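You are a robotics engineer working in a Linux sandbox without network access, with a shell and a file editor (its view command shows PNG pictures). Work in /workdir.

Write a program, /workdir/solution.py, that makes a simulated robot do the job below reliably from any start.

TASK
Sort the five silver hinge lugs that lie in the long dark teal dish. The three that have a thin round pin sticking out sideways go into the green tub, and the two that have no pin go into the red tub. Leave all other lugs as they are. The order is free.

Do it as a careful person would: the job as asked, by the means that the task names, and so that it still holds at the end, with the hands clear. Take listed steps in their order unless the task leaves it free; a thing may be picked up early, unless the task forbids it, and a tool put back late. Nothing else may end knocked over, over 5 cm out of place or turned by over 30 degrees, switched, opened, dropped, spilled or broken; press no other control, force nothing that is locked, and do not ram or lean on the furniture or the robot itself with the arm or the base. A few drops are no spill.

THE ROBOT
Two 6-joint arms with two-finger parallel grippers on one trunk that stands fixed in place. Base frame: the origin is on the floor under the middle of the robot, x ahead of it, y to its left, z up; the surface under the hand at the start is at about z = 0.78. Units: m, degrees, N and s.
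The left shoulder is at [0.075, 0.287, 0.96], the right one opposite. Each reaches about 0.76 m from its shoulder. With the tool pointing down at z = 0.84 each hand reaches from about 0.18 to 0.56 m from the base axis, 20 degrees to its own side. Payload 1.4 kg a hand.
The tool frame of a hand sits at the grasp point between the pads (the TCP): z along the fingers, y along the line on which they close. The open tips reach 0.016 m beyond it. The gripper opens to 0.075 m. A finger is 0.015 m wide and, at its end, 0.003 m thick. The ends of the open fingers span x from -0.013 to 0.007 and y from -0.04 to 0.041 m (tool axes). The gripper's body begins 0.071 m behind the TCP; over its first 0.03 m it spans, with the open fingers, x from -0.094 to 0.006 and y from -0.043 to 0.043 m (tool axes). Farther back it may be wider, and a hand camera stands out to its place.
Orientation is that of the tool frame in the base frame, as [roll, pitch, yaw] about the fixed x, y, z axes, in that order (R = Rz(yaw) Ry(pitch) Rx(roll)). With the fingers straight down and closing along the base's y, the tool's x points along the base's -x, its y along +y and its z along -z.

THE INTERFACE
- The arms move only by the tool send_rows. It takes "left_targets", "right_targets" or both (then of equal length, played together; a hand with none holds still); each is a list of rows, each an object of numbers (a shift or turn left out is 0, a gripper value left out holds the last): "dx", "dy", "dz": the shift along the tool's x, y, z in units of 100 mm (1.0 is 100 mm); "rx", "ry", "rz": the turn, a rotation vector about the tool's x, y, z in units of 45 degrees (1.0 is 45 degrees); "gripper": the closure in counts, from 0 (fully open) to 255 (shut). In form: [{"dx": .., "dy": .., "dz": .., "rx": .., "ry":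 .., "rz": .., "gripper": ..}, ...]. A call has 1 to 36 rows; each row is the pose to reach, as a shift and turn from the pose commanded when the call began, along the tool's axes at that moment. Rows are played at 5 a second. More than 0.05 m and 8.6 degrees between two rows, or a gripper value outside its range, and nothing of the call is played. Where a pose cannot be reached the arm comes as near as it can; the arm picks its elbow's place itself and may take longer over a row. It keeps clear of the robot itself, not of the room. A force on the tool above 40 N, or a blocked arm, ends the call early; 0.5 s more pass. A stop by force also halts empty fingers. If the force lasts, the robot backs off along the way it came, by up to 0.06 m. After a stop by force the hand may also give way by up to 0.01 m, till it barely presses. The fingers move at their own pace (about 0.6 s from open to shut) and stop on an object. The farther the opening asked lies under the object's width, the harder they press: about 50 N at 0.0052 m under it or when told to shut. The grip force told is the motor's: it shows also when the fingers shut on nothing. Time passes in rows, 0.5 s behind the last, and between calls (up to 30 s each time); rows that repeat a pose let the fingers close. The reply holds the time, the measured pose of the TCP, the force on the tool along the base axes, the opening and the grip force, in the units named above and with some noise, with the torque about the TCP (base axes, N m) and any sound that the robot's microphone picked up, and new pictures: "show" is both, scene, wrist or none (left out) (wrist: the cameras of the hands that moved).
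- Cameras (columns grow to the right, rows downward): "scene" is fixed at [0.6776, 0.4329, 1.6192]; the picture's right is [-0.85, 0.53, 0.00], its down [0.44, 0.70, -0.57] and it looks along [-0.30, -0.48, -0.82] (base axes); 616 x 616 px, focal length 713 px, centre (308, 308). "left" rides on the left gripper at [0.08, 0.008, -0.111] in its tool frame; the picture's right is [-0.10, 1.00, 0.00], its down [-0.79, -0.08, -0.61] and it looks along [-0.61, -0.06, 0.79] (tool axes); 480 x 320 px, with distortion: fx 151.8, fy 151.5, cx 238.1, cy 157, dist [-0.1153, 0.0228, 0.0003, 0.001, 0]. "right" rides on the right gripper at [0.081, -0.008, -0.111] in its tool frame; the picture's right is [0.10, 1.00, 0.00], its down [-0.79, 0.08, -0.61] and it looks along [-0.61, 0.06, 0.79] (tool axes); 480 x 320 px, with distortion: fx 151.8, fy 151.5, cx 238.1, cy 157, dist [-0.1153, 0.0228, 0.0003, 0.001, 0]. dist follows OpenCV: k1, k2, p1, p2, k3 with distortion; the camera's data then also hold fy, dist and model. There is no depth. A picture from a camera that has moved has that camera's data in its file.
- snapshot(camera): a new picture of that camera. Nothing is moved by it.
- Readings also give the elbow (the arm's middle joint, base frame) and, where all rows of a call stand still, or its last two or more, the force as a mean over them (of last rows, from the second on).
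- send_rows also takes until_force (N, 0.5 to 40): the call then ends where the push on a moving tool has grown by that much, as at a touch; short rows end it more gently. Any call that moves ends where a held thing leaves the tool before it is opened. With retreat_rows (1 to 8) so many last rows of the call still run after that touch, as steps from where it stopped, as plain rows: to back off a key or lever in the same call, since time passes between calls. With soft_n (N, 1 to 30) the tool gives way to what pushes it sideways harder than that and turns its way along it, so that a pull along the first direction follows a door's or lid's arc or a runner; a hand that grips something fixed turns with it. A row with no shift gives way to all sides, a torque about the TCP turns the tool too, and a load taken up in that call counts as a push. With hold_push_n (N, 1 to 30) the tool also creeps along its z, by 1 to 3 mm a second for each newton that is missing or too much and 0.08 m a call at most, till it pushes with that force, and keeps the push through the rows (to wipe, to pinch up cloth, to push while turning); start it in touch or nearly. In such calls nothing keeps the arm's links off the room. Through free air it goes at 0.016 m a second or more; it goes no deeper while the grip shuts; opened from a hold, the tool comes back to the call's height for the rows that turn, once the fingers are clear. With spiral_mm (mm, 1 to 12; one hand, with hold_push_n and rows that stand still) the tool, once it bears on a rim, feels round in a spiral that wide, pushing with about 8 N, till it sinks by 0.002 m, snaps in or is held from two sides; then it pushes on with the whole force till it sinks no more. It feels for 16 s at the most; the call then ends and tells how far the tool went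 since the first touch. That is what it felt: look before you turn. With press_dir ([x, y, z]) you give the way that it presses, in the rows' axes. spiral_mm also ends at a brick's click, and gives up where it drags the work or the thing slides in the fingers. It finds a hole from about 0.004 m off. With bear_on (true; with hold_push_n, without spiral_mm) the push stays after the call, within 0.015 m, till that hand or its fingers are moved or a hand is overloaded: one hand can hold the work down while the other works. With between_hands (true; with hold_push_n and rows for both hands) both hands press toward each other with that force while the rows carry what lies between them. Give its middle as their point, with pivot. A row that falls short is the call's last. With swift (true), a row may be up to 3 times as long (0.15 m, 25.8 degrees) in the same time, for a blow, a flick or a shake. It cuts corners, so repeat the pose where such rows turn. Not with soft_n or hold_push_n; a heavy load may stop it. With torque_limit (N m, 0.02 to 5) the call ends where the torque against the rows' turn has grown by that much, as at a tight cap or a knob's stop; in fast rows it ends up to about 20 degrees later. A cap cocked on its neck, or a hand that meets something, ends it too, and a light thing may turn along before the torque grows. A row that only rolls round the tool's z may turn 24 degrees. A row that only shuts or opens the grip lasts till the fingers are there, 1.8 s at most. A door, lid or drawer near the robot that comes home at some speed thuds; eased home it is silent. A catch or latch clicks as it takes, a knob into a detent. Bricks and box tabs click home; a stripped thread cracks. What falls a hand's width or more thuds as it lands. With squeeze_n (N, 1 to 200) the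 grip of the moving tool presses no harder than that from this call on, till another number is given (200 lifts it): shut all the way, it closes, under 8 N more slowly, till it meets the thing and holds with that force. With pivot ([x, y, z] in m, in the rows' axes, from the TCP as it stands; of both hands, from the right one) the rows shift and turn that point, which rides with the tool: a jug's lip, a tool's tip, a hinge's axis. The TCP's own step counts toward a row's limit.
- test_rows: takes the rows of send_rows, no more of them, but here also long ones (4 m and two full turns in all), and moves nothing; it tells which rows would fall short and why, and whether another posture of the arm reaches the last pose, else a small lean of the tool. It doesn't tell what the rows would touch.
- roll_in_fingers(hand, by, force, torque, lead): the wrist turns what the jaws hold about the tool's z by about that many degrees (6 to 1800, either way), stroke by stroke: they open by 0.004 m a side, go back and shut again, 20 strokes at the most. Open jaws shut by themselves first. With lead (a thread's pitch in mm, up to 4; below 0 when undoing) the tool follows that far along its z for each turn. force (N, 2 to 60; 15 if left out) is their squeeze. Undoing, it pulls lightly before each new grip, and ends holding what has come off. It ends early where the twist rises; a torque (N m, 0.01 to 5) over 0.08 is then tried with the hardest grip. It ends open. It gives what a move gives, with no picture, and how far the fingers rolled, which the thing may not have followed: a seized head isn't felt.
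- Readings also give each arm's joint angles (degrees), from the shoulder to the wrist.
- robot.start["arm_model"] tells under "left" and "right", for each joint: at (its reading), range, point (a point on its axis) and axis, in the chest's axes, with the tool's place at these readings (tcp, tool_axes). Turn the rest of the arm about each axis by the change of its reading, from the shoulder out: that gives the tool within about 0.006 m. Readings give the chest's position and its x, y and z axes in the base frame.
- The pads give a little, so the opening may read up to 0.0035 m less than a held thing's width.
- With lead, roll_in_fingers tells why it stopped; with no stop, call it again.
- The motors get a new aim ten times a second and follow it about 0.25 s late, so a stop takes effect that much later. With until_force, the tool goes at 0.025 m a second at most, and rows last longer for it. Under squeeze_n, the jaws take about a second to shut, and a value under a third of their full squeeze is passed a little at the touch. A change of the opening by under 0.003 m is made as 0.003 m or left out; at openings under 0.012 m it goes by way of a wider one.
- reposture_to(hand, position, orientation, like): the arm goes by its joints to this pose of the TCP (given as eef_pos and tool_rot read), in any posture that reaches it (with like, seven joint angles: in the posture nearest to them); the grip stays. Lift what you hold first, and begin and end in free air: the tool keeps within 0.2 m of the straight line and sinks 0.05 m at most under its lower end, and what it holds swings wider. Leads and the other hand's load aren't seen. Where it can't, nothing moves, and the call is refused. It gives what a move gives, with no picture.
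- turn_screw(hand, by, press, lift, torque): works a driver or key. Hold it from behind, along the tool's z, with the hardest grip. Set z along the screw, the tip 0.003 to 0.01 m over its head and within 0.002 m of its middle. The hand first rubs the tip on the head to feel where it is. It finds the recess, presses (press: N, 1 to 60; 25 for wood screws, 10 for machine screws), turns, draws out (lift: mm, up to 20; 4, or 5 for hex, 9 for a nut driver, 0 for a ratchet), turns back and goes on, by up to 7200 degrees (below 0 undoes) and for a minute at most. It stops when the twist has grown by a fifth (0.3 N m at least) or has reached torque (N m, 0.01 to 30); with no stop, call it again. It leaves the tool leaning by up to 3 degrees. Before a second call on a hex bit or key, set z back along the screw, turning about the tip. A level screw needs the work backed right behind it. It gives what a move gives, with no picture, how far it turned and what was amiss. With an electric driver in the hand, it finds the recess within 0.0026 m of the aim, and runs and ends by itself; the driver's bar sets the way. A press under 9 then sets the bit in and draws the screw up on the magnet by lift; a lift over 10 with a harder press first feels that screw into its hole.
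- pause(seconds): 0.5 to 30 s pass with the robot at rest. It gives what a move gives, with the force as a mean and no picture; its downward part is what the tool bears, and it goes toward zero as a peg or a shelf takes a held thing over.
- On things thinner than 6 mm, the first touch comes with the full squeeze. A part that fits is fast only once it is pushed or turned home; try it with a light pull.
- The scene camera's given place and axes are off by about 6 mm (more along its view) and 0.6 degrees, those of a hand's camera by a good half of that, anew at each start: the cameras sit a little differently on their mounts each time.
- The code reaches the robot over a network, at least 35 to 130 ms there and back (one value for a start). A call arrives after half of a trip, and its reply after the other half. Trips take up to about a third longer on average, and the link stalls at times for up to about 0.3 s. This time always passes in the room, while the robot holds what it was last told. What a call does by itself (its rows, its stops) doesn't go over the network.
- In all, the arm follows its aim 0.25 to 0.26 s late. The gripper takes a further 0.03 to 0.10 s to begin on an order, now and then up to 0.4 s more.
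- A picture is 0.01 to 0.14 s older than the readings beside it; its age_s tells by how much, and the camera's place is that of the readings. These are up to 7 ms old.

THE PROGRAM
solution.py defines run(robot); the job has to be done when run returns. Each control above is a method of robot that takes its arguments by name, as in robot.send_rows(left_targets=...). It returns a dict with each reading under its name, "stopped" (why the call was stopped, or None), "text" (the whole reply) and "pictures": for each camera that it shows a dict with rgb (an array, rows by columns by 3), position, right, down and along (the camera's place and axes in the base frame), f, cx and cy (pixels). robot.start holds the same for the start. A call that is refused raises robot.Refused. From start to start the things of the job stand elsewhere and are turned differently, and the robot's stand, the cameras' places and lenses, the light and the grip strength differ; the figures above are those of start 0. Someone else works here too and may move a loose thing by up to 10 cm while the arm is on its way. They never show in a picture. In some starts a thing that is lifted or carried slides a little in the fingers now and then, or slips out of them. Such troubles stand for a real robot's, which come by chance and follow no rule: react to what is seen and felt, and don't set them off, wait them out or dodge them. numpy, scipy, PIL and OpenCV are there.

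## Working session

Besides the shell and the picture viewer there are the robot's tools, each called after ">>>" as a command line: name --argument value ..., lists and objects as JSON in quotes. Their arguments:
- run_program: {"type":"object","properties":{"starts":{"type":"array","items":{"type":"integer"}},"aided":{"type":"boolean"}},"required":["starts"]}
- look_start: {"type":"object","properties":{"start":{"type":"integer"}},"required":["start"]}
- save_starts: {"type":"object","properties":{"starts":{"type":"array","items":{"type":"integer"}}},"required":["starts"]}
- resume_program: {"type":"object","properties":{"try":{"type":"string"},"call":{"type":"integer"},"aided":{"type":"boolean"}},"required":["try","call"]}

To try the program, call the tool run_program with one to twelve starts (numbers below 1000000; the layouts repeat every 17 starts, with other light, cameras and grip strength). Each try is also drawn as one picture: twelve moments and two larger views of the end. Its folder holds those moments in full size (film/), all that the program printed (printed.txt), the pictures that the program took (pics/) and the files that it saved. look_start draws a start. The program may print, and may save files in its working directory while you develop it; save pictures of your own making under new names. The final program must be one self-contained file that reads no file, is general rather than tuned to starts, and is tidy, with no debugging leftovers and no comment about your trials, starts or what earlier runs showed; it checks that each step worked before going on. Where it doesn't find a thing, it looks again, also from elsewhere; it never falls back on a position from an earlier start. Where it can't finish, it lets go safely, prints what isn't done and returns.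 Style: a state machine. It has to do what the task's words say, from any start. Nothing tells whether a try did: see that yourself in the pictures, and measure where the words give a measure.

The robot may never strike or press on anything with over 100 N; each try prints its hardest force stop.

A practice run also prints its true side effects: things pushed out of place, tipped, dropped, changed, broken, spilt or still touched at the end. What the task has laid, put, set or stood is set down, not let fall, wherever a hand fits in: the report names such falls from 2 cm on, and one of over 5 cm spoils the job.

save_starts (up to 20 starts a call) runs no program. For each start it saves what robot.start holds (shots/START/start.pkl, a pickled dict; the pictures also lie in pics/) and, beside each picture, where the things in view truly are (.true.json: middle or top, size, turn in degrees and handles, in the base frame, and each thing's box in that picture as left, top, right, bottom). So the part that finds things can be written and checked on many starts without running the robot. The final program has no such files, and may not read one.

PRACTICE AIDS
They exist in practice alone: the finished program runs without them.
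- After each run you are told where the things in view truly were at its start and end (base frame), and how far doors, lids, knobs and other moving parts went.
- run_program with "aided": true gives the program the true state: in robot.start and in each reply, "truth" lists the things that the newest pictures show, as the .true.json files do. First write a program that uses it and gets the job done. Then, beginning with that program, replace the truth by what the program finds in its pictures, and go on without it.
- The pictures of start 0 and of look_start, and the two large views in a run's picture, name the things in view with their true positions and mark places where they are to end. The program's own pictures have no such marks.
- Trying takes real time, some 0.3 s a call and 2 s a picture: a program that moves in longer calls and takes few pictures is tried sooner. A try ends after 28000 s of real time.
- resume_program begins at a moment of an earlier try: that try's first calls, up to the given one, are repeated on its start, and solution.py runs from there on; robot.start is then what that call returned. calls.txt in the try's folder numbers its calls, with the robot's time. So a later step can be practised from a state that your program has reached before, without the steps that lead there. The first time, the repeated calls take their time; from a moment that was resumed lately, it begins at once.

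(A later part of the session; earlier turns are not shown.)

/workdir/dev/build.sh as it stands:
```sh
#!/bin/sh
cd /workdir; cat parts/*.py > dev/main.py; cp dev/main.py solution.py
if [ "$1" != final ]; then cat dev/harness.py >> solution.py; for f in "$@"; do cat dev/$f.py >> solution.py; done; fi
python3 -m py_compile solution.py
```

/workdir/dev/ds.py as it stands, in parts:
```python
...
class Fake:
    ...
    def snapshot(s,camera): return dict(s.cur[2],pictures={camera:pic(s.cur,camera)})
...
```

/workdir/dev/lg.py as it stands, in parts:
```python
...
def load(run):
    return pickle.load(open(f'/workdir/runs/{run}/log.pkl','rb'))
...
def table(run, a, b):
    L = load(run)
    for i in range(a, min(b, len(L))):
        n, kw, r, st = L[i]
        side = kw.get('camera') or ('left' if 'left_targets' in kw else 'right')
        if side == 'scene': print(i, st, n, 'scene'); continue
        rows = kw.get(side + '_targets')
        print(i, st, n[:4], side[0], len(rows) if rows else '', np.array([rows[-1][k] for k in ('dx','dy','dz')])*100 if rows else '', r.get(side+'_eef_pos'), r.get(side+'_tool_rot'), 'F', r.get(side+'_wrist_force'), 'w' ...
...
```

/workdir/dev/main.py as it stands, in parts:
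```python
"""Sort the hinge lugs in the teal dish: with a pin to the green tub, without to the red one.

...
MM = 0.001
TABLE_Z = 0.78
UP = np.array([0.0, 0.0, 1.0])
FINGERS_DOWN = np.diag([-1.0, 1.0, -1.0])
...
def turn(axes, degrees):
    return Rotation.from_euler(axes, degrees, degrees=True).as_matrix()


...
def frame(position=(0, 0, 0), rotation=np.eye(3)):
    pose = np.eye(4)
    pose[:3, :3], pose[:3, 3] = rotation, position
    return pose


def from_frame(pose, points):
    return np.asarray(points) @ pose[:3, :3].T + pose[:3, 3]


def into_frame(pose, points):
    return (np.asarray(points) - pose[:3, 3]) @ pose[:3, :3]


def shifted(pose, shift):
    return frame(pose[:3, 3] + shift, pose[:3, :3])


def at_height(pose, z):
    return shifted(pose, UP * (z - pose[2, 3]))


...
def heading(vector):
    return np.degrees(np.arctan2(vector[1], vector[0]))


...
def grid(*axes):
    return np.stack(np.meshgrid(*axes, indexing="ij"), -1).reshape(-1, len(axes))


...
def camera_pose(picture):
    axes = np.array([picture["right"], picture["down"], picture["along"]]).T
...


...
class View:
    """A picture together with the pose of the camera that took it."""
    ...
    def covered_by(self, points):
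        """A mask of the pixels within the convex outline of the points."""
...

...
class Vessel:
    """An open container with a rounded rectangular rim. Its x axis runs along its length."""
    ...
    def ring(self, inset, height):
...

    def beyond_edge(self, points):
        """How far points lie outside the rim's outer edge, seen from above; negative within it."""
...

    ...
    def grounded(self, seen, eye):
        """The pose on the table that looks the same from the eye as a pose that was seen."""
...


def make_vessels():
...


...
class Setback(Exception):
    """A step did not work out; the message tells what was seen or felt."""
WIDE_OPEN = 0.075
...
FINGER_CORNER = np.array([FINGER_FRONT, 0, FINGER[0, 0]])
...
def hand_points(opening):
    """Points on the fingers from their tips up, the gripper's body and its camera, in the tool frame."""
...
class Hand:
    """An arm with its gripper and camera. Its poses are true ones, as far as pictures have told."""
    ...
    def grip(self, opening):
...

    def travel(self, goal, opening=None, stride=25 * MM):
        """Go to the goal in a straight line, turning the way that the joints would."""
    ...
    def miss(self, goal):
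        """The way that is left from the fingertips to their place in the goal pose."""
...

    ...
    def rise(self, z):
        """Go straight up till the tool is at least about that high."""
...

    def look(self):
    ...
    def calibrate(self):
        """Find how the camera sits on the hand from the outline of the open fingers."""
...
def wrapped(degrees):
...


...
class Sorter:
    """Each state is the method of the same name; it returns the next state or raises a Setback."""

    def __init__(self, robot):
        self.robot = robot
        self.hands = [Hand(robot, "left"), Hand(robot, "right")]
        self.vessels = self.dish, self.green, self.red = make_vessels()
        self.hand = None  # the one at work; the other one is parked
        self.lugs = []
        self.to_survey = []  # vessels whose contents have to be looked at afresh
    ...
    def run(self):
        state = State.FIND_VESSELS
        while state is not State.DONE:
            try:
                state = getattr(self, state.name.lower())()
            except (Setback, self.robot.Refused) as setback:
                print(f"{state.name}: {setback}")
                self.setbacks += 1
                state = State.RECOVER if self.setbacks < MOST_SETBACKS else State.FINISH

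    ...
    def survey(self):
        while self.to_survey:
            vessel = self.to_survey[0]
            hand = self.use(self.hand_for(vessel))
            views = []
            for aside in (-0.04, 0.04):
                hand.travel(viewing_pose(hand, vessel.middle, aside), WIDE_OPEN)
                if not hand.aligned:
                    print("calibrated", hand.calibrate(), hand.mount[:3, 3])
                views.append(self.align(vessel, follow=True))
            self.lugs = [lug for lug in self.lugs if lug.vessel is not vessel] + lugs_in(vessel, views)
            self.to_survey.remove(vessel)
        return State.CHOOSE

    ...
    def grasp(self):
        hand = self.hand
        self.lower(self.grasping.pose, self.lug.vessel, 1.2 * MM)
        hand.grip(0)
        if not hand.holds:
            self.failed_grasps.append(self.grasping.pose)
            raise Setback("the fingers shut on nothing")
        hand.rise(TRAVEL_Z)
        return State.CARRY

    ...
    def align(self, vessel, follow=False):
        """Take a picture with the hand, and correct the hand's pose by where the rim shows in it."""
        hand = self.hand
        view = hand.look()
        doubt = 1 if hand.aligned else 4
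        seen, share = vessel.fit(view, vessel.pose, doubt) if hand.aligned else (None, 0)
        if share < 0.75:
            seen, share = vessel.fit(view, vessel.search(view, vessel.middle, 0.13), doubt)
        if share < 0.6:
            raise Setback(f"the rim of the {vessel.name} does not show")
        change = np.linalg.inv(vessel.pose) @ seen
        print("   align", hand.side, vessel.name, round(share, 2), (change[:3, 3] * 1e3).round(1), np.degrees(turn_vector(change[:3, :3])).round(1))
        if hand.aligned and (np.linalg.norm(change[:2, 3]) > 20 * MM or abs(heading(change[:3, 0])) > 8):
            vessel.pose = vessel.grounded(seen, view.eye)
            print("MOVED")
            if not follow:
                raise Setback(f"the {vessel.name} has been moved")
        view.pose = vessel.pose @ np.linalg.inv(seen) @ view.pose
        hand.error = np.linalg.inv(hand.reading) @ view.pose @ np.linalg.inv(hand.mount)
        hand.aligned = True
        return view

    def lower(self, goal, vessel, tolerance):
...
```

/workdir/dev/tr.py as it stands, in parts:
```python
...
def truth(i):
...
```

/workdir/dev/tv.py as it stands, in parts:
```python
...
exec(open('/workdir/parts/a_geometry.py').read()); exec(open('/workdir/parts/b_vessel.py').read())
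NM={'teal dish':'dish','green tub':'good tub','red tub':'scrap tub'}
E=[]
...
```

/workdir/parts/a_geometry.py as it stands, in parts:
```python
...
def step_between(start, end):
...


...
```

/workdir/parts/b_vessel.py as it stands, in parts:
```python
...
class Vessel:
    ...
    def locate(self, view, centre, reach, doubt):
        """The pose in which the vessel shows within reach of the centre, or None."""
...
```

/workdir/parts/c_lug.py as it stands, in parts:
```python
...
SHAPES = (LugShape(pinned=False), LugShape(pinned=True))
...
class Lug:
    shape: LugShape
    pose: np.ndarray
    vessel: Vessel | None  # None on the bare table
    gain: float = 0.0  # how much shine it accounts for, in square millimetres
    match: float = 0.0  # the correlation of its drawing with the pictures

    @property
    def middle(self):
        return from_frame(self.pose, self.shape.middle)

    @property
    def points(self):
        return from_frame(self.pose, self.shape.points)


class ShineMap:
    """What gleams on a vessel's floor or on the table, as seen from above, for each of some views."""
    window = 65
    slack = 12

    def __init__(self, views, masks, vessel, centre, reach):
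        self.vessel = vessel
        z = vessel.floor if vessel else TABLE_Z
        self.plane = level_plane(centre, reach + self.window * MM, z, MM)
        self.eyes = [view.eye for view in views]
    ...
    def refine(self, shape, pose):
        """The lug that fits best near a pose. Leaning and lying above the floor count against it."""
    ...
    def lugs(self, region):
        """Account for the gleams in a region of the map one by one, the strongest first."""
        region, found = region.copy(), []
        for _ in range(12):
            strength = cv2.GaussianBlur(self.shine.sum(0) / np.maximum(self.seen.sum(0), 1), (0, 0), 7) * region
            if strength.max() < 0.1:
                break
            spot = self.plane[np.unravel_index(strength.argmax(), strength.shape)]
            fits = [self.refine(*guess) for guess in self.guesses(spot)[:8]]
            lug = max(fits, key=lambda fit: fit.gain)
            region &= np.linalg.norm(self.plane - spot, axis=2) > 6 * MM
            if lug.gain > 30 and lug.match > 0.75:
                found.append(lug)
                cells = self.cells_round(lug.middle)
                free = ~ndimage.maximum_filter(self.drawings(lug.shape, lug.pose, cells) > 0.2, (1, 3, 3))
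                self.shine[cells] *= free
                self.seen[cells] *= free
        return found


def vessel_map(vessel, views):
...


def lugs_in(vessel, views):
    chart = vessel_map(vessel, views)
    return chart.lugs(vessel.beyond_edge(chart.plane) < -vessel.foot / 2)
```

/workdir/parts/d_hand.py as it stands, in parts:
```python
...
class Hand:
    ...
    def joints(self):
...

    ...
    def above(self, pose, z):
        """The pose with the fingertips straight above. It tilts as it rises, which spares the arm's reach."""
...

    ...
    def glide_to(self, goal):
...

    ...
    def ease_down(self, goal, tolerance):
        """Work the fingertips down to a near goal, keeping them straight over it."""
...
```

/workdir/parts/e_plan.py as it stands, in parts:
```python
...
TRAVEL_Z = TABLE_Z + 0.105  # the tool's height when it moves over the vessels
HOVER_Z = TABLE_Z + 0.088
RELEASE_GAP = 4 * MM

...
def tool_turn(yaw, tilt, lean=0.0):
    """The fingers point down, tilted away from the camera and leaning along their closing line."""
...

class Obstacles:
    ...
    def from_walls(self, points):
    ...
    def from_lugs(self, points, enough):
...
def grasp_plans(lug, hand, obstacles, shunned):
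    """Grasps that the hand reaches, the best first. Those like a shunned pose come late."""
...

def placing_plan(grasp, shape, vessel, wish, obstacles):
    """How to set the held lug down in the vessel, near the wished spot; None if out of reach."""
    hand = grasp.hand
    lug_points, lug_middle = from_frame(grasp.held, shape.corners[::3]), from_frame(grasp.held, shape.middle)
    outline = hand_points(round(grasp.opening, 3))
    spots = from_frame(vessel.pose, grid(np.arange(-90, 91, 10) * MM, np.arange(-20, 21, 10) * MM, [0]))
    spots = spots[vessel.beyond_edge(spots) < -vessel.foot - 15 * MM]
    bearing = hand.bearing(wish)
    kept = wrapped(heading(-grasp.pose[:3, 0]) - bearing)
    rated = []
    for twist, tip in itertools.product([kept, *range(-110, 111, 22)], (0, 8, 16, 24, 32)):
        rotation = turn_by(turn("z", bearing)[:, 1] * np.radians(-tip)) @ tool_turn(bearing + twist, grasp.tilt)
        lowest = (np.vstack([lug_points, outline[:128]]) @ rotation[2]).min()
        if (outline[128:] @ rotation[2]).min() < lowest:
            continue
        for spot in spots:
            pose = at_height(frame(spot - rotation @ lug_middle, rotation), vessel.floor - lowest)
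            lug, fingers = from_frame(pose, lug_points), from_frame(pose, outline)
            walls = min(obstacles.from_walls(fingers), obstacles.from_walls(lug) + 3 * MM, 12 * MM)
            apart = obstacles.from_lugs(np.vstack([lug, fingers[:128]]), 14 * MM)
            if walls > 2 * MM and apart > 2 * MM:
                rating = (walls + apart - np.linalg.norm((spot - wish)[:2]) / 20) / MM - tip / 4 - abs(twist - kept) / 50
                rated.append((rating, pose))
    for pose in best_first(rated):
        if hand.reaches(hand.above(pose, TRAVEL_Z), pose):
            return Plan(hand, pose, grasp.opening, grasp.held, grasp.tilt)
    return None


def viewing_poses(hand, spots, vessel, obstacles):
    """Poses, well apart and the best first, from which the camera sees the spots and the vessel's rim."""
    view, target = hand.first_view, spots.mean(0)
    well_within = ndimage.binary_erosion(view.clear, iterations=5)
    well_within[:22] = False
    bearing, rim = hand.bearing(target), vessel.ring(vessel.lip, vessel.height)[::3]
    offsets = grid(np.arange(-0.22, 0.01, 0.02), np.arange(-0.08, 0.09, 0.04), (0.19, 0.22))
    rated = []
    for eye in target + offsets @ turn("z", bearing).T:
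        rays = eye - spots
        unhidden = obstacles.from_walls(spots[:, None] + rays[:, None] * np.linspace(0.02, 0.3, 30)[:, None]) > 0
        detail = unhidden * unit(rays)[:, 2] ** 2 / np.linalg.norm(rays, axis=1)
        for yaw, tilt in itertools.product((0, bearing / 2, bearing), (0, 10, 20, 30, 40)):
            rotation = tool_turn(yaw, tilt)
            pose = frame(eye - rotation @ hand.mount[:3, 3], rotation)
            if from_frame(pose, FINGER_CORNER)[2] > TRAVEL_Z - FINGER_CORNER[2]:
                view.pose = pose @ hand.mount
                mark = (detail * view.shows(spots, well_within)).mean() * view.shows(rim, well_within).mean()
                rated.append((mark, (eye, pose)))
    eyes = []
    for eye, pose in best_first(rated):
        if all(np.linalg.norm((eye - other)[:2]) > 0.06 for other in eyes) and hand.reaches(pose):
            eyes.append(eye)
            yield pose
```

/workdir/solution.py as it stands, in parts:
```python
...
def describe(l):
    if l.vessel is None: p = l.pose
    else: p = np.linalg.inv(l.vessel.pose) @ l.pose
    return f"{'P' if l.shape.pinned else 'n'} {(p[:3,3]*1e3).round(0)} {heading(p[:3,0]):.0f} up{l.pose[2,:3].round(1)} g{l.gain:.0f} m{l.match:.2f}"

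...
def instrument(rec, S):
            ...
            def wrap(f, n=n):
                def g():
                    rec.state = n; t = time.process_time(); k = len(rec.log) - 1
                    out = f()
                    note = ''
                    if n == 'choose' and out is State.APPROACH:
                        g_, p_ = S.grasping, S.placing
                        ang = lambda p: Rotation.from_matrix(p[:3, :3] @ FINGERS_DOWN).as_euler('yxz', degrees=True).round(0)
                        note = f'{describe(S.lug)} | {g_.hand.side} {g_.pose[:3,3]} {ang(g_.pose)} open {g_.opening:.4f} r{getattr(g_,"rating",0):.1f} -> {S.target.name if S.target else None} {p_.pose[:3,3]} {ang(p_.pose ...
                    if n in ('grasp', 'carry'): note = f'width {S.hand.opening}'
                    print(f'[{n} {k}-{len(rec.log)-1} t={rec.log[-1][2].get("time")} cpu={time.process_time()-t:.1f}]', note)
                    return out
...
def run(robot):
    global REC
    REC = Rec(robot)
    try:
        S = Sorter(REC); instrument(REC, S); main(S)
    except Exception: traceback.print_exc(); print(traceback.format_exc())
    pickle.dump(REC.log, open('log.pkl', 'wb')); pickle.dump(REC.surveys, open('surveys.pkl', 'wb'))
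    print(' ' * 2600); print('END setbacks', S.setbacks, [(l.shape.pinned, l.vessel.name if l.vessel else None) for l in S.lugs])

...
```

```bash
cd /workdir && cat > parts/f_machine.py <<'EOF'
# ------------------------------------------------------------------------------- the state machine

WANTED = {True: 3, False: 2}  # how many lugs have a pin, and how many have none
WORK_CENTRE, WORK_REACH = np.array([0.5, 0, TABLE_Z]), 0.36
MOST_SETBACKS = 20
MOST_STEPS = 300


class State(enum.Enum):
    FIND_VESSELS = enum.auto()
    SURVEY = enum.auto()
    CHOOSE = enum.auto()
    INSPECT = enum.auto()
    PLAN = enum.auto()
    APPROACH = enum.auto()
    GRASP = enum.auto()
    CARRY = enum.auto()
    SET_DOWN = enum.auto()
    VERIFY = enum.auto()
    SEARCH_TABLE = enum.auto()
    RECOVER = enum.auto()
    FINISH = enum.auto()
    DONE = enum.auto()


class Sorter:
    """Each state is the method of the same name; it returns the next state or raises a Setback."""

    def __init__(self, robot):
        self.robot = robot
        self.hands = [Hand(robot, "left"), Hand(robot, "right")]
        self.hand = self.hands[0]  # the one at work; the other one is parked
        self.aligned = set()  # the hands whose error has been measured against the vessels
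        self.vessels = self.dish, self.green, self.red = make_vessels()
        self.to_survey = [self.dish]  # vessels whose contents have to be looked at afresh
        self.lugs = []
        self.lug = self.target = self.grasping = self.placing = None
        self.failed_poses = []
        self.last_seen = WORK_CENTRE  # where to begin looking for a missing lug
        self.searched = []
        self.verified = False
        self.setbacks = 0

    def run(self):
        state = State.FIND_VESSELS
        for steps in itertools.count():
            if self.setbacks >= MOST_SETBACKS or steps >= MOST_STEPS:
                state = State.FINISH
            try:
                state = getattr(self, state.name.lower())()
            except (Setback, self.robot.Refused) as setback:
                print(f"{state.name}: {setback}")
                self.setbacks += 1
                state = State.DONE if state is State.FINISH else State.RECOVER
            if state is State.DONE:
                return self.report()

    # States

    def find_vessels(self):
        """Find the dish and the tubs with the scene camera or, failing that, with the hands' cameras."""
        for hand in self.hands:
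            self.park(hand)
        self.aligned.clear()
        missing = list(self.vessels)
        for view, doubt in self.overviews():
            for vessel in list(missing):
                seen = vessel.locate(view, WORK_CENTRE, WORK_REACH, doubt)
                if seen is not None:
                    self.relocate(vessel, vessel.grounded(seen, view.eye))
                    missing.remove(vessel)
            if not missing:
                return State.SURVEY
        raise Setback(f"the {missing[0].name} is not to be seen")

    def survey(self):
        while self.to_survey:
            vessel = self.to_survey[0]
            self.examine(vessel, vessel.ring(vessel.foot + 5 * MM, 10 * MM)[::6])
            self.to_survey.pop(0)
        return State.CHOOSE

    def choose(self):
        misplaced = [lug for lug in self.lugs if lug.vessel is not self.tub_for(lug)]
        if not misplaced:
            return State.VERIFY
        self.lug = min(misplaced, key=lambda lug: (lug.failures, -lug.middle[1]))
        return State.INSPECT

    def inspect(self):
        """Make sure of the chosen lug's kind and pose from close by."""
        self.examine(self.lug.vessel, spots_round(self.lug.middle, 12 * MM))
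        if self.lug not in self.lugs:
            raise Setback("the lug is no longer where it was")
        return State.CHOOSE if self.lug.vessel is self.tub_for(self.lug) else State.PLAN

    def plan(self):
        """Find a hand that can take the lug to its tub, or else to the dish, which both hands reach."""
        lug, obstacles = self.lug, self.obstacles()
        for target in (vessel for vessel in (self.tub_for(lug), self.dish) if vessel is not lug.vessel):
            for hand in self.nearest_hands(target.middle):
                for grasp in itertools.islice(grasp_plans(lug, hand, obstacles, self.failed_poses), 2):
                    if placing_plan(grasp, lug, target, obstacles, self.failed_poses):
                        self.grasping, self.target = grasp, target
                        return State.APPROACH
        raise Setback("there is no way to take the lug")

    def approach(self):
        plan, hand = self.grasping, self.use(self.grasping.hand)
        hand.travel(hand.above(plan.pose, TRAVEL_Z), plan.opening)
        self.track(self.align(self.landmark(self.lug.middle)))
        return State.GRASP

    def grasp(self):
        plan, hand = self.grasping, self.hand
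        self.verified, self.searched = False, []
        hand.glide_to(shifted(plan.pose, UP * LAST_LOOK))
        self.track(self.realign(self.landmark(self.lug.middle)))
        hand.ease_down(plan.pose, 1.2 * MM)
        if np.linalg.norm(hand.miss(plan.pose)) > 4 * MM:
            self.shun(plan.pose, "the fingers did not get down beside the lug")
        hand.grip(0)
        if not hand.holds:
            self.shun(plan.pose, "the fingers shut on nothing")
        return State.CARRY

    def carry(self):
        hand = self.hand
        hand.rise(TRAVEL_Z)
        self.check_hold()
        self.placing = placing_plan(self.grasping, self.lug, self.target, self.obstacles(), self.failed_poses)
        if self.placing is None:
            raise Setback(f"the {hand.side} hand cannot reach into the {self.target.name}")
        hand.travel(hand.above(self.placing.pose, TRAVEL_Z))
        self.align(self.target)
        self.check_hold()
        return State.SET_DOWN

    def set_down(self):
        plan, hand = self.placing, self.hand
        hand.glide_to(hand.above(plan.pose, TRAVEL_Z - 15 * MM))
        hand.glide_to(shifted(plan.pose, UP * LAST_LOOK))
        self.realign(self.target)
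        hand.ease_down(plan.pose, 3 * MM)
        if hand.miss(plan.pose)[2] < -(10 + 6 * min(self.lug.failures, 3)) * MM:
            self.shun(plan.pose, f"the lug did not get down to the floor of the {self.target.name}")
        self.lug.pose, self.lug.vessel = hand.pose @ plan.held, self.target
        self.release()
        self.to_survey = [self.target]
        return State.SURVEY

    def verify(self):
        """Look into all vessels once more, and count."""
        if not self.verified:
            self.verified, self.to_survey = True, [self.green, self.dish, self.red]
            return State.SURVEY
        return State.FINISH if len(self.lugs) >= sum(WANTED.values()) else State.SEARCH_TABLE

    def search_table(self):
        """Look for a missing lug on the next patch of the table round the vessels."""
        spots = self.dish.middle + grid(*[np.arange(-3, 4) * PATCH] * 2, [0])
        spots = [spot for spot in spots[self.within_bounds(spots, PATCH / 3)]
                 if all(np.linalg.norm(spot - other) > PATCH / 2 for other in self.searched)]
        if not spots:
            return State.FINISH
        spot = min(spots, key=lambda spot: np.linalg.norm(spot - self.last_seen))
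        self.searched.append(spot)
        self.examine(None, spots_round(spot + UP * 6 * MM, PATCH / 2))
        return State.CHOOSE

    def recover(self):
        """Try again with a lug that is still held, later by putting it back; else look at everything anew."""
        hand = self.hand
        if self.lug:
            self.lug.failures += 1
        if hand.holds:
            self.target = self.dish if self.lug.failures % 4 == 3 else self.tub_for(self.lug)
            return State.CARRY
        self.last_seen = at_height(hand.pose, TABLE_Z)[:3, 3]
        self.to_survey = [self.green, self.red, self.dish]
        return State.FIND_VESSELS

    def finish(self):
        hand = self.hand
        if hand.holds:
            hand.ease_down(at_height(hand.pose, Vessel.floor + FINGER_CORNER[2] + 5 * MM), 5 * MM)
            self.release()
        self.park(hand)
        return State.DONE

    def report(self):
        for tub, wanted in ((self.green, WANTED[True]), (self.red, WANTED[False])):
            right = sum(lug.vessel is tub is self.tub_for(lug) for lug in self.lugs)
            print(f"{'Done' if right == wanted else 'NOT DONE'}: {right} of {wanted} lugs seen in the {tub.name}.")
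        for lug in self.lugs:
            if lug.vessel is not self.tub_for(lug):
                place = f"in the {lug.vessel.name}" if lug.vessel else "on the table"
                print(f"NOT DONE: a lug for the {self.tub_for(lug).name} was last seen {place}.")

    # What is where

    def tub_for(self, lug):
        return self.green if lug.shape.pinned else self.red

    def obstacles(self):
        return Obstacles(self.vessels, [lug for lug in self.lugs if lug is not self.lug])

    def nearest_hands(self, point):
        return sorted(self.hands, key=lambda hand: np.linalg.norm(hand.shoulder - point))

    def landmark(self, point):
        return min(self.vessels, key=lambda vessel: vessel.beyond_edge(point))

    def within_bounds(self, points, margin=0.0):
        """Whether a lug from the dish could have got to these points. Lugs beyond are not ours."""
        return np.any([vessel.beyond_edge(points) < (0.11 if vessel is self.dish else 0.05) + margin
                       for vessel in self.vessels], 0)

    def relocate(self, vessel, pose):
        for lug in self.lugs:
            if lug.vessel is vessel:
                lug.pose = pose @ np.linalg.inv(vessel.pose) @ lug.pose
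        vessel.pose = pose

    def take_stock(self, expected, found):
        """Replace the expected lugs by those found, keeping what is known of each, and settle their kinds."""
        for lug in found:
            twins = [twin for twin in expected if np.linalg.norm(twin.middle - lug.middle) < 15 * MM]
            if twins:
                twins[0].pose = lug.pose
                twins[0].pin_evidence += lug.pin_evidence
                expected.remove(twins[0])
            else:
                self.lugs.append(lug)
        self.lugs = [lug for lug in self.lugs if lug not in expected]
        left = dict(WANTED)
        for lug in sorted(self.lugs, key=lambda lug: -abs(lug.pin_evidence)):
            pinned = bool(lug.pin_evidence > 0)
            if left[pinned] <= 0 < left[not pinned]:
                pinned = not pinned
            left[pinned] -= 1
            lug.shape = SHAPES[pinned]

    # Looking

    def overviews(self):
        picture = self.robot.snapshot(camera="scene")["pictures"]["scene"]
        yield View(picture, camera_pose(picture)), DOUBT_IN_SCENE
        for hand, share in itertools.product(self.hands, (0.8, 0.2)):
            place = (hand.shoulder[0] + 0.28, share * hand.shoulder[1], TABLE_Z + 0.19)
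            self.use(hand).travel(frame(place, tool_turn(0, 10)))
            yield hand.look(), DOUBT_ON_ARRIVAL

    def examine(self, vessel, spots):
        """Look at spots in a vessel, or on the table, from two sides and note the lugs that show."""
        middle = spots.mean(0)
        landmark, hand = vessel or self.landmark(middle), self.use(self.nearest_hands(middle)[0])
        views = []
        for pose in itertools.islice(viewing_poses(hand, spots, landmark, self.obstacles()), 2):
            hand.travel(pose, WIDE_OPEN)
            views.append(self.align(landmark))
        if not views:
            raise Setback(f"the {hand.side} hand cannot get a view of {middle[:2].round(3)}")

        def covered(points):
            if vessel:
                return vessel.beyond_edge(points) < -vessel.foot / 2
            return self.within_bounds(points) & (np.linalg.norm(points - middle, axis=-1) < PATCH)

        chart = self.chart(vessel, views, middle)
        expected = [lug for lug in self.lugs if lug.vessel is vessel and (vessel or covered(lug.middle))]
        self.take_stock(expected, chart.lugs(covered(chart.plane)))

    def chart(self, vessel, views, middle):
        return vessel_map(vessel, views) if vessel else table_map(self.vessels, views, middle, PATCH)

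    def align(self, vessel):
        """Take a picture with the hand, and correct the hand's pose by where the rim shows in it."""
        hand = self.hand
        view = hand.look()
        seen = vessel.locate(view, vessel.middle, 0.13, DOUBT_ON_ARRIVAL)
        if seen is None:
            raise Setback(f"the rim of the {vessel.name} does not show")
        change = step_between(vessel.pose, seen)
        if hand in self.aligned and (np.linalg.norm(change[:2]) > 30 * MM or abs(change[5]) > np.radians(8)):
            self.relocate(vessel, vessel.grounded(seen, view.eye))
            raise Setback(f"the {vessel.name} is no longer where it was")
        hand.correct(view, vessel.pose, seen)
        self.aligned.add(hand)
        return view

    def realign(self, vessel):
        """Do the same after a short move, where little can have changed and less of the rim may show."""
        view = self.hand.look()
        share, seen = vessel.fit(view, vessel.pose, DOUBT_ON_THE_SPOT)
        if share < LEAST_RIM_SHARE / 2 or np.linalg.norm(seen[:3, 3] - vessel.middle) > 15 * MM:
            raise Setback(f"the rim of the {vessel.name} does not show where it was")
        if share > LEAST_RIM_SHARE:
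            self.hand.correct(view, vessel.pose, seen)
        return view

    def track(self, view):
        """Check that the lug still lies as it did."""
        lug = self.lug
        seen = self.chart(lug.vessel, [view], lug.middle).refine(lug.shape, lug.pose)
        self.tracked = seen

    # Moving

    def park(self, hand):
        hand.rise(TRAVEL_Z)
        place = (hand.shoulder[0] + 0.24, 1.1 * hand.shoulder[1], TABLE_Z + 0.2)
        hand.travel(frame(place, tool_turn(0, 10)), WIDE_OPEN)

    def use(self, hand):
        """Make a hand the one at work. It first shows its fingers to its camera against the bare table."""
        if hand is not self.hand:
            self.park(self.hand)
            self.hand = hand
        for aside in (0.6, 0.3, 0.0):
            if not hand.calibrated and self.dish.pose is not None:
                place = self.dish.middle + (-0.06, aside * hand.shoulder[1] / 2, TRAVEL_Z + 0.02 - TABLE_Z)
                hand.travel(frame(place, tool_turn(0, 0)), WIDE_OPEN)
                hand.calibrate()
        return hand

    def check_hold(self):
        if not self.hand.holds:
            raise Setback("the lug is no longer between the fingers")

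    def shun(self, pose, reason):
        self.failed_poses.append(pose)
        raise Setback(reason)

    def release(self):
        self.hand.grip(self.hand.opening + 2 * RELEASE_GAP)
        self.hand.rise(TRAVEL_Z)


def run(robot):
    Sorter(robot).run()
EOF
python3 - <<'EOF'
p='/workdir/parts/f_machine.py'; s=open(p).read()
# calibration happens wherever the hand arrives with open fingers
a=s.index('        """Make a hand the one at work.'); b=s.index('    def check_hold')
s=s[:a]+'''        if hand is not self.hand:
            self.park(self.hand)
            self.hand = hand
        return hand

'''+s[b:]
s=s.replace('''        hand = self.hand
        view = hand.look()
        seen = vessel.locate(''','''        hand = self.hand
        if hand.opening > 0.9 * WIDE_OPEN and not hand.calibrated:
            hand.calibrate()
        view = hand.look()
        seen = vessel.locate(''')
s=s.replace('''        hand.travel(hand.above(plan.pose, TRAVEL_Z), plan.opening)
        self.track(self.align(self.landmark(self.lug.middle)))
''','''        hand.travel(hand.above(plan.pose, TRAVEL_Z), WIDE_OPEN)
        self.track(self.align(self.landmark(self.lug.middle)))
        hand.grip(plan.opening)
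''')
s=s.replace('''        hand.glide_to(shifted(plan.pose, UP * LAST_LOOK))
        self.track(''','''        hand.glide_to(hand.above(plan.pose, TRAVEL_Z - 15 * MM))
        hand.glide_to(shifted(plan.pose, UP * LAST_LOOK))
        self.track(''')
open(p,'w').write(s)

p='/workdir/parts/e_plan.py'; s=open(p).read()
s=s.replace('HOVER_Z = TABLE_Z + 0.088\n','LAST_LOOK = 22 * MM  # how far above its goal the hand takes its last picture\nPATCH = 0.11  # the size of the patches in which the table is searched\n')
s=s.replace('def placing_plan(grasp, shape, vessel, wish, obstacles):\n    """How to set the held lug down in the vessel, near the wished spot; None if out of reach."""\n    hand = grasp.hand','def placing_plan(grasp, lug, vessel, obstacles, shunned):\n    """How to set the held lug down in the vessel; None if that is out of reach."""\n    hand, shape, wish = grasp.hand, lug.shape, vessel.middle')
s=s.replace('''            lug, fingers = from_frame(pose, lug_points), from_frame(pose, outline)
            walls = min(obstacles.from_walls(fingers), obstacles.from_walls(lug) + 3 * MM, 12 * MM)
            apart = obstacles.from_lugs(np.vstack([lug, fingers[:128]]), 14 * MM)
''','''            held, fingers = from_frame(pose, lug_points), from_frame(pose, outline)
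            walls = min(obstacles.from_walls(fingers), obstacles.from_walls(held) + 3 * MM, 12 * MM)
            apart = obstacles.from_lugs(np.vstack([held, fingers[:128]]), 14 * MM)
''')
s=s.replace('''                rated.append((rating, pose))
''','''                rating -= 8 * sum(np.linalg.norm(step_between(pose, other) * np.repeat([1, 0.05], 3)) < 15 * MM for other in shunned)
                rated.append((rating, pose))
''')
s=s.replace('def viewing_poses(','''def spots_round(point, radius):
    return point + grid(*[np.linspace(-radius, radius, 3)] * 2, [0])


def viewing_poses(''')
open(p,'w').write(s)

p='/workdir/parts/c_lug.py'; s=open(p).read()
s=s.replace('''    match: float = 0.0  # the correlation of its drawing with the pictures
''','''    match: float = 0.0  # the correlation of its drawing with the pictures
    pin_evidence: float = 0.0  # how much more shine it accounts for with a pin than without
    failures: int = 0
''')
a=s.index('def lugs_in')
s=s[:a]+'''def table_map(vessels, views, centre, reach):
    hulls = [np.vstack([vessel.ring(-MM, vessel.height), vessel.ring(vessel.foot - 5 * MM, 0)]) for vessel in vessels]
    masks = [view.clear & ~np.any([view.covered_by(hull) for hull in hulls], 0) for view in views]
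    return ShineMap(views, masks, None, centre, reach)


'''
s=s.replace('''                found.append(lug)
''','''                other = self.refine(SHAPES[not lug.shape.pinned], lug.pose)
                lug.pin_evidence = (lug.gain - other.gain) * (1 if lug.shape.pinned else -1)
                found.append(lug)
''')
open(p,'w').write(s)
EOF
cat > dev/harness.py <<'EOF'


# ======================= development harness =======================
import pickle, time, traceback
np.set_printoptions(suppress=True, precision=4, linewidth=200)
NM = {'teal dish': 'dish', 'green tub': 'good tub', 'red tub': 'scrap tub'}
class Abort(BaseException): pass

class Rec:
    def __init__(s, robot):
        s.r = robot; s.start = robot.start; s.Refused = robot.Refused; s.log = []; s.truth = robot.start.get('truth'); s.state = ''; s.stops = 0; s.surveys = []; s.V = {}; s.t0 = time.time()
        s.add('start', {}, robot.start)
    def add(s, name, kw, r):
        q = dict(r); q['pictures'] = {k: dict(p, rgb=cv2.imencode('.png', p['rgb'], [cv2.IMWRITE_PNG_COMPRESSION, 1])[1]) for k, p in r.get('pictures', {}).items()}
        if not r.get('pictures'): q.pop('truth', None)
        s.log.append((name, kw, q, s.state))
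        if r.get('pictures') and r.get('truth'):
            s.truth = r['truth']
            for t in s.truth:
                if 'tub' in t['name'] or 'dish' in t['name']:
                    o = s.V.get(t['name'], t); s.V[t['name']] = t
                    if np.linalg.norm(np.subtract(o['centre'], t['centre'])) > .0012 or abs(o['yaw'] - t['yaw']) > 1: print('   ** TRUE MOVE', len(s.log) - 1, s.state, t['name'], np.subtract(t['centre'], o['centre']) * 1e3, t['yaw'] - o['yaw'])
    def __getattr__(s, name):
        def f(**kw):
            if len(s.log) > MAX_CALLS or s.stops > 8: raise Abort()
            r = getattr(s.r, name)(**kw); s.add(name, kw, r); s.stops += bool(r.get('stopped'))
            for line in r['text'].split('\n'):
                if any(w in line for w in ('sound', 'hear', 'out of reach', 'stopped')): print('   !!', len(s.log) - 1, line[:230])
            return r
        return f

def describe(l):
    p = l.pose if l.vessel is None else np.linalg.inv(l.vessel.pose) @ l.pose
    return f"{'P' if l.shape.pinned else 'n'}{l.pin_evidence:+.0f} {(p[:3,3]*1e3).round(1)} {heading(p[:3,0]):.0f} " + (f"up{l.pose[2,:3].round(1)} " if l.pose[2, 2] < .97 else '') + f"g{l.gain:.0f} m{l.match:.2f}"

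def pack(v):
    return dict(rgb=cv2.imencode('.png', v.rgb.astype(np.uint8))[1], pose=v.pose.copy(), focal=v.focal, centre=v.centre, distortion=v.distortion, clear=np.packbits(v.clear))
ang = lambda p: Rotation.from_matrix(p[:3, :3] @ FINGERS_DOWN).as_euler('yxz', degrees=True).round(0) + 0

def to_believed(vessel):
    t = [t for k, t in REC.V.items() if NM[vessel.name] in k][0]; yaw = t['yaw']
    if abs(wrapped(yaw - heading(vessel.pose[:3, 0]))) > 90: yaw += 180
    return vessel.pose @ np.linalg.inv(frame(np.r_[t['centre'][:2], .78], turn('z', yaw)))

def instrument(rec, S):
    for st in State:
        n = st.name.lower()
        if hasattr(S, n):
            def wrap(f, n=n):
                def g():
                    rec.state = n; t = time.process_time(); k = len(rec.log) - 1
                    out = f(); note = ''
                    if n == 'plan':
                        g_ = S.grasping; note = f'{describe(S.lug)} | {g_.hand.side} {g_.pose[:3,3]} {ang(g_.pose)} open {g_.opening:.4f} r{getattr(g_,"rating",0):.1f} -> {S.target.name}'
                    if n in ('grasp', 'carry'): note = f'width {S.hand.opening}'
                    if n == 'carry': note += f' {into_frame(S.target.pose, S.placing.pose[:3,3])} {ang(S.placing.pose)} clear {S.obstacles().from_walls(from_frame(S.placing.pose, hand_points(.02)))*1e3:.1f} elbow {np.degrees(S.hand.joints[2]):.0f}'
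                    if n not in ('choose', 'verify'): print(f'[{n} {k}-{len(rec.log)-1} cpu={time.process_time()-t:.1f}]', note)
                    return out
                return g
            setattr(S, n, wrap(getattr(S, n)))
    _chart, _stock, _track = S.chart, S.take_stock, S.track
    def chart(vessel, views, middle):
        lm = vessel or S.landmark(middle)
        rec.surveys.append(dict(vessel=S.vessels.index(vessel) if vessel else None, poses=[v.pose.copy() for v in S.vessels], middle=middle, views=[pack(v) for v in views], truth=rec.truth, W=to_believed(lm) if rec.truth else None, call=len(rec.log) - 1, state=rec.state, lug=(S.lug.shape.pinned, S.lug.pose.copy()) if S.lug else None))
        return _chart(vessel, views, middle)
    def stock(expected, found):
        d = rec.surveys[-1]; vessel = None if d['vessel'] is None else S.vessels[d['vessel']]
        print('   seen', vessel.name if vessel else d['middle'], ' ; '.join(describe(l) for l in found))
        if rec.truth and vessel:
            out = []
            for t in rec.truth:
                if 'lug' in t['name'] and vessel.beyond_edge(from_frame(d['W'], t['centre'])) < 0:
                    sh = SHAPES['pinless' not in t['name']]
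                    l = Lug(sh, d['W'] @ frame(t['centre'], turn('z', t['yaw'])) @ frame((-.009, .005 * sh.pinned, -.008)), vessel, 200, 1)
                    near = [f for f in found if np.linalg.norm(f.middle - l.middle) < (.004 if t['tilt'] < 5 else .02)]
                    if not near or near[0].shape is not sh: print('   ** MISREAD', describe(l), t['tilt'])
                    if near and (t['tilt'] > 5 or near[0].pose[2, 2] > .98): l = near[0]; l.shape = sh
                    l.pin_evidence = 20 if sh.pinned else -20; out.append(l)
            if len(found) > len(out): print('   ** GHOST')
            if USE_TRUTH: found = out
        return _stock(expected, found)
    def track(view):
        before = S.lug.pose.copy()
        try: return _track(view)
        finally: print('   track', (step_between(before, S.tracked.pose) * np.repeat([1e3, 57.3], 3)).round(1), f'g{S.tracked.gain:.0f} m{S.tracked.match:.2f}')
    S.chart, S.take_stock, S.track = chart, stock, track
    for h in S.hands:
        def patch(h):
            _c, _e, _k = h.correct, h.ease_down, h.calibrate
            def correct(view, true, seen):
                e = h.error.copy(); _c(view, true, seen); print('   align', h.side[0], round(LAST_SHARE, 2), ((h.error - e) * np.repeat([1e3, 57.3], 3)).round(1))
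            def ease(goal, tol):
                k = len(rec.log); _e(goal, tol); print('   miss', (h.miss(goal) * 1e3).round(1), 'calls', len(rec.log) - k)
                if rec.truth: h.look()
            def cal(): _k(); print('   calibrated', h.calibrated, h.mount[:3, 3])
            h.correct, h.ease_down, h.calibrate = correct, ease, cal
        patch(h)

_fit = Vessel.fit
def fit(*a):
    global LAST_SHARE
    out = _fit(*a); LAST_SHARE = out[0]; return out
Vessel.fit = fit

def run(robot):
    global REC
    REC = Rec(robot)
    try:
        S = Sorter(REC); instrument(REC, S); main(S)
    except (Exception, Abort): print(traceback.format_exc())
    pickle.dump(REC.log, open('log.pkl', 'wb')); pickle.dump(REC.surveys, open('surveys.pkl', 'wb'))
    print(' ' * 2600); print('END setbacks', S.setbacks, [(l.shape.pinned, l.vessel.name if l.vessel else None) for l in S.lugs], f'{time.time()-REC.t0:.0f}s real')

def main(S): S.run()
USE_TRUTH = False
MAX_CALLS = 600
EOF
cat > dev/tp.py <<'EOF'
import sys,pickle,time,types; sys.path.insert(0,'dev')
from main import *; from tr import truth
np.set_printoptions(suppress=True,precision=3,linewidth=200)
ang = lambda p: Rotation.from_matrix(p[:3, :3] @ FINGERS_DOWN).as_euler('yxz', degrees=True).round(0)+0
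def world(i):
    rb=types.SimpleNamespace(start=pickle.load(open(f'shots/{i}/start.pkl','rb')),Refused=KeyError); S=Sorter(rb); T=truth(i)
    for ves,nm in zip(S.vessels,('dish','good tub','scrap tub')):
        t=[t for t in T if nm in t['name']][0]; ves.pose=frame(np.r_[t['centre'][:2],.78],turn('z',t['yaw']))
    S.lugs=[Lug(SHAPES[k%2==0],S.dish.pose@frame((k*.042-.009,0,.004)),S.dish) for k in range(-2,3)]
    return S
def views(S,ves,spots):
    t=time.time(); m=spots.mean(0); h=S.nearest_hands(m)[0]
    return [(((p@h.mount)[:3,3]-m).round(2).tolist(),ang(p)[::2].tolist()) for p in itertools.islice(viewing_poses(h,spots,ves,S.obstacles()),2)],round(time.time()-t,1)
if __name__=='__main__':
  for i in map(int,sys.argv[2:]):
    S=world(i)
    if 'v' in sys.argv[1]:
        for v in S.vessels: print(i,v.name,v.middle,views(S,v,v.ring(v.foot+.005,.01)[::6]))
        for l in S.lugs[::2]: print(i,'lug',views(S,S.dish,spots_round(l.middle,.012)))
    if 'p' in sys.argv[1]:
      for l in S.lugs:
        S.lug=l; t=time.time(); h=S.hands[not l.shape.pinned]; ob=S.obstacles(); tub=S.tub_for(l); g=next(grasp_plans(l,h,ob,[]),None); t1=time.time()
        if g is None: print(i,l.pose[:3,3],'none'); continue
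        p=placing_plan(g,l,tub,ob,[]); cl=lambda g:round(ob.from_walls(from_frame(g.pose,hand_points(g.opening)))*1e3,1)
        print(i,l.pose[:2,3],ang(g.pose),((from_frame(g.pose,FINGER_CORNER)-l.pose[:3,3])*1e3).round(1),round(g.opening,4),cl(g),'->',*((ang(p.pose),into_frame(tub.pose,p.pose[:3,3])[:2],cl(p),'tip',round(np.degrees(np.arccos(min(1,(p.pose@p.held)[2,2]))))) if p else [None]),'t',round(t1-t,1),round(time.time()-t1,1))
        if p: l.pose=p.pose@p.held; l.vessel=tub
EOF
export OMP_NUM_THREADS=1 OPENBLAS_NUM_THREADS=1; dev/build.sh aid && (python3 dev/tp.py vp 13 1 & python3 dev/tp.py vp 2 6 > /tmp/o; wait; cat /tmp/o)
```

```text
13 teal dish [ 0.44 -0.05  0.78] ([([-0.09, -0.01, 0.19], [-20.0, 0.0]), ([-0.06, -0.09, 0.22], [-10.0, 0.0])], 0.2)
13 green tub [0.588 0.055 0.78 ] ([([-0.13, 0.06, 0.19], [-30.0, 0.0]), ([-0.11, 0.14, 0.22], [-30.0, -25.0])], 0.6)
13 red tub [ 0.585 -0.197  0.78 ] ([([-0.12, -0.02, 0.19], [-20.0, 0.0]), ([-0.12, -0.11, 0.22], [-20.0, 6.0])], 0.3)
13 lug ([([-0.07, 0.05, 0.19], [-20.0, -17.0]), ([-0.08, -0.04, 0.19], [-20.0, 0.0])], 0.2)
13 lug ([([-0.09, -0.01, 0.19], [-20.0, 0.0]), ([-0.06, -0.09, 0.22], [-10.0, 0.0])], 0.2)
13 lug ([([-0.05, 0.02, 0.22], [-10.0, 0.0]), ([-0.04, -0.06, 0.22], [0.0, 0.0])], 0.2)
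13 [0.44  0.043] [-17.   7.   0.] [-3.9 -1.3  5.1] 0.0195 4.3 -> [-24.  -3.  -2.] [0.007 0.001] 17.5 tip 8 t 1.7 0.9
13 [0.44  0.001] [-17.   0.   0.] [-3.9 -0.   4.5] 0.021 6.8 -> [-17.   0.   0.] [ 0.001 -0.005] 15.9 tip 0 t 1.9 0.7
13 [ 0.44  -0.041] [-17.   0.   0.] [-3.9  0.   4.5] 0.021 6.8 -> [-23.   6. -69.] [ 0.043 -0.003] 9.1 tip 8 t 1.9 0.9
13 [ 0.44  -0.083] [-17.   0.   0.] [-3.9  0.   4.5] 0.021 6.8 -> [-17.   0.   0.] [ 0.041 -0.005] 12.2 tip 0 t 1.8 0.9
13 [ 0.44  -0.125] [-31.   0.   0.] [-2.1  0.   4.5] 0.021 6.1 -> [ -32.   24. -113.] [-0.035 -0.011] 10.7 tip 24 t 1.7 1.0
1 teal dish [0.39 0.   0.78] ([([-0.04, 0.04, 0.22], [0.0, 0.0]), ([-0.08, -0.03, 0.19], [-20.0, 0.0])], 0.2)
1 green tub [0.538 0.099 0.78 ] ([([-0.13, 0.01, 0.19], [-20.0, -11.0]), ([-0.1, 0.08, 0.22], [-20.0, -23.0])], 0.2)
1 red tub [ 0.563 -0.151  0.78 ] ([([-0.12, -0.03, 0.22], [-20.0, 0.0]), ([-0.09, -0.11, 0.19], [-20.0, 0.0])], 0.3)
1 lug ([([-0.02, 0.01, 0.22], [0.0, 0.0]), ([-0.05, 0.08, 0.19], [-20.0, -33.0])], 0.2)
1 lug ([([-0.06, -0.0, 0.22], [-10.0, 0.0]), ([-0.03, 0.08, 0.22], [0.0, 0.0])], 0.2)
1 lug ([([-0.03, -0.02, 0.22], [0.0, 0.0]), ([-0.06, 0.06, 0.22], [-10.0, 0.0])], 0.2)
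1 [0.39  0.093] [-17.   7.   0.] [-3.9 -1.3  5.1] 0.0195 4.3 -> [-17.   0.  -2.] [ 0.    -0.005] 16.6 tip 0 t 1.7 0.7
1 [0.39  0.051] [-17.   0.   0.] [-3.9  0.   4.5] 0.021 6.8 -> [-17.   0.   0.] [-0.005 -0.002] 14.3 tip 0 t 1.9 0.7
1 [0.39  0.009] [-17.   0.   0.] [-3.9 -0.   4.5] 0.021 6.8 -> [-17.   0.  -1.] [ 0.04  -0.005] 12.5 tip 0 t 1.9 1.0
1 [ 0.39  -0.033] [-17.   0.   0.] [-3.9  0.   4.5] 0.021 6.8 -> [-17.   0.  83.] [ 0.042 -0.005] 14.6 tip 0 t 1.7 0.9
1 [ 0.39  -0.075] [-17.   0.   0.] [-3.9  0.   4.5] 0.021 6.4 -> [-24.   3. -45.] [-0.031  0.005] 13.5 tip 8 t 1.6 1.1
2 teal dish [0.44 0.   0.78] ([([-0.09, 0.02, 0.19], [-20.0, 0.0]), ([-0.05, 0.09, 0.22], [-10.0, 0.0])], 0.2)
2 green tub [0.6   0.132 0.78 ] ([([-0.13, 0.04, 0.19], [-30.0, -9.0]), ([-0.16, -0.03, 0.19], [-30.0, 0.0])], 0.5)
2 red tub [ 0.614 -0.058  0.78 ] ([([-0.15, -0.06, 0.19], [-40.0, 12.0]), ([-0.11, -0.14, 0.19], [-40.0, 24.0])], 0.8)
2 lug ([([-0.07, 0.04, 0.19], [-20.0, -15.0]), ([-0.09, -0.04, 0.19], [-20.0, 0.0])], 0.2)
2 lug ([([-0.09, 0.02, 0.19], [-20.0, 0.0]), ([-0.05, 0.09, 0.22], [-10.0, 0.0])], 0.2)
2 lug ([([-0.07, -0.04, 0.19], [-20.0, 15.0]), ([-0.09, 0.04, 0.19], [-20.0, 0.0])], 0.2)
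2 [0.44  0.093] [-17.   7.   0.] [-3.9 -1.3  5.1] 0.0195 4.3 -> [-17.   0.  -2.] [ 0.021 -0.005] 18.1 tip 0 t 1.7 0.8
2 [0.44  0.051] [-17.   0.   0.] [-3.9  0.   4.5] 0.021 6.8 -> [-33.   0.  24.] [0.016 0.002] 12.5 tip 16 t 1.9 1.4
2 [0.44  0.009] [-17.   0.   0.] [-3.9 -0.   4.5] 0.021 6.8 -> [-24.   3. -39.] [-0.01   0.005] 14.7 tip 8 t 1.8 1.1
2 [ 0.44  -0.033] [-17.   0.   0.] [-3.9  0.   4.5] 0.021 6.8 -> [-32.   6.   1.] [-0.035 -0.005] 9.0 tip 16 t 1.8 1.2
2 [ 0.44  -0.075] [-17.   0.   0.] [-3.9  0.   4.5] 0.021 6.4 -> [-24.  15. -82.] [-0.03  -0.023] 11.1 tip 16 t 1.7 1.1
6 teal dish [0.34 0.   0.78] ([([-0.03, 0.03, 0.22], [0.0, 0.0]), ([-0.09, -0.03, 0.19], [-20.0, 0.0])], 0.2)
6 green tub [0.502 0.123 0.78 ] ([([-0.09, 0.04, 0.22], [-10.0, -22.0]), ([-0.12, -0.04, 0.19], [-20.0, 0.0])], 0.2)
6 red tub [ 0.512 -0.139  0.78 ] ([([-0.11, 0.0, 0.22], [-10.0, 10.0]), ([-0.08, -0.07, 0.22], [-10.0, 20.0])], 0.2)
6 lug ([([-0.02, 0.01, 0.22], [0.0, -19.0]), ([-0.08, -0.04, 0.19], [-20.0, 0.0])], 0.2)
6 lug ([([-0.03, 0.03, 0.22], [0.0, 0.0]), ([-0.09, -0.03, 0.19], [-20.0, 0.0])], 0.2)
6 lug ([([-0.02, -0.01, 0.22], [0.0, 19.0]), ([-0.04, -0.08, 0.19], [-20.0, 38.0])], 0.2)
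6 [0.34  0.093] [-17.   7.   0.] [-3.9 -1.3  5.1] 0.0195 4.3 -> [-17.   0.  -2.] [-0.     0.005] 16.1 tip 0 t 1.7 0.7
6 [0.34  0.051] [-17.   0.   0.] [-3.9  0.   4.5] 0.021 6.8 -> [-17.   0.   0.] [-0.003  0.005] 22.5 tip 0 t 1.9 0.7
6 [0.34  0.009] [-17.   0.   0.] [-3.9 -0.   4.5] 0.021 6.8 -> [-17.   0.   0.] [-0.04   0.005] 12.4 tip 0 t 1.8 0.9
6 [ 0.34  -0.033] [-17.   0.   0.] [-3.9  0.   4.5] 0.021 6.8 -> [-17.   0.   0.] [-0.033 -0.005] 15.9 tip 0 t 1.7 0.8
6 [ 0.34  -0.075] [-17.   0.   0.] [-3.9  0.   4.5] 0.021 6.4 -> [-24.   3. -44.] [ 0.031 -0.005] 13.6 tip 8 t 1.6 1.0
```

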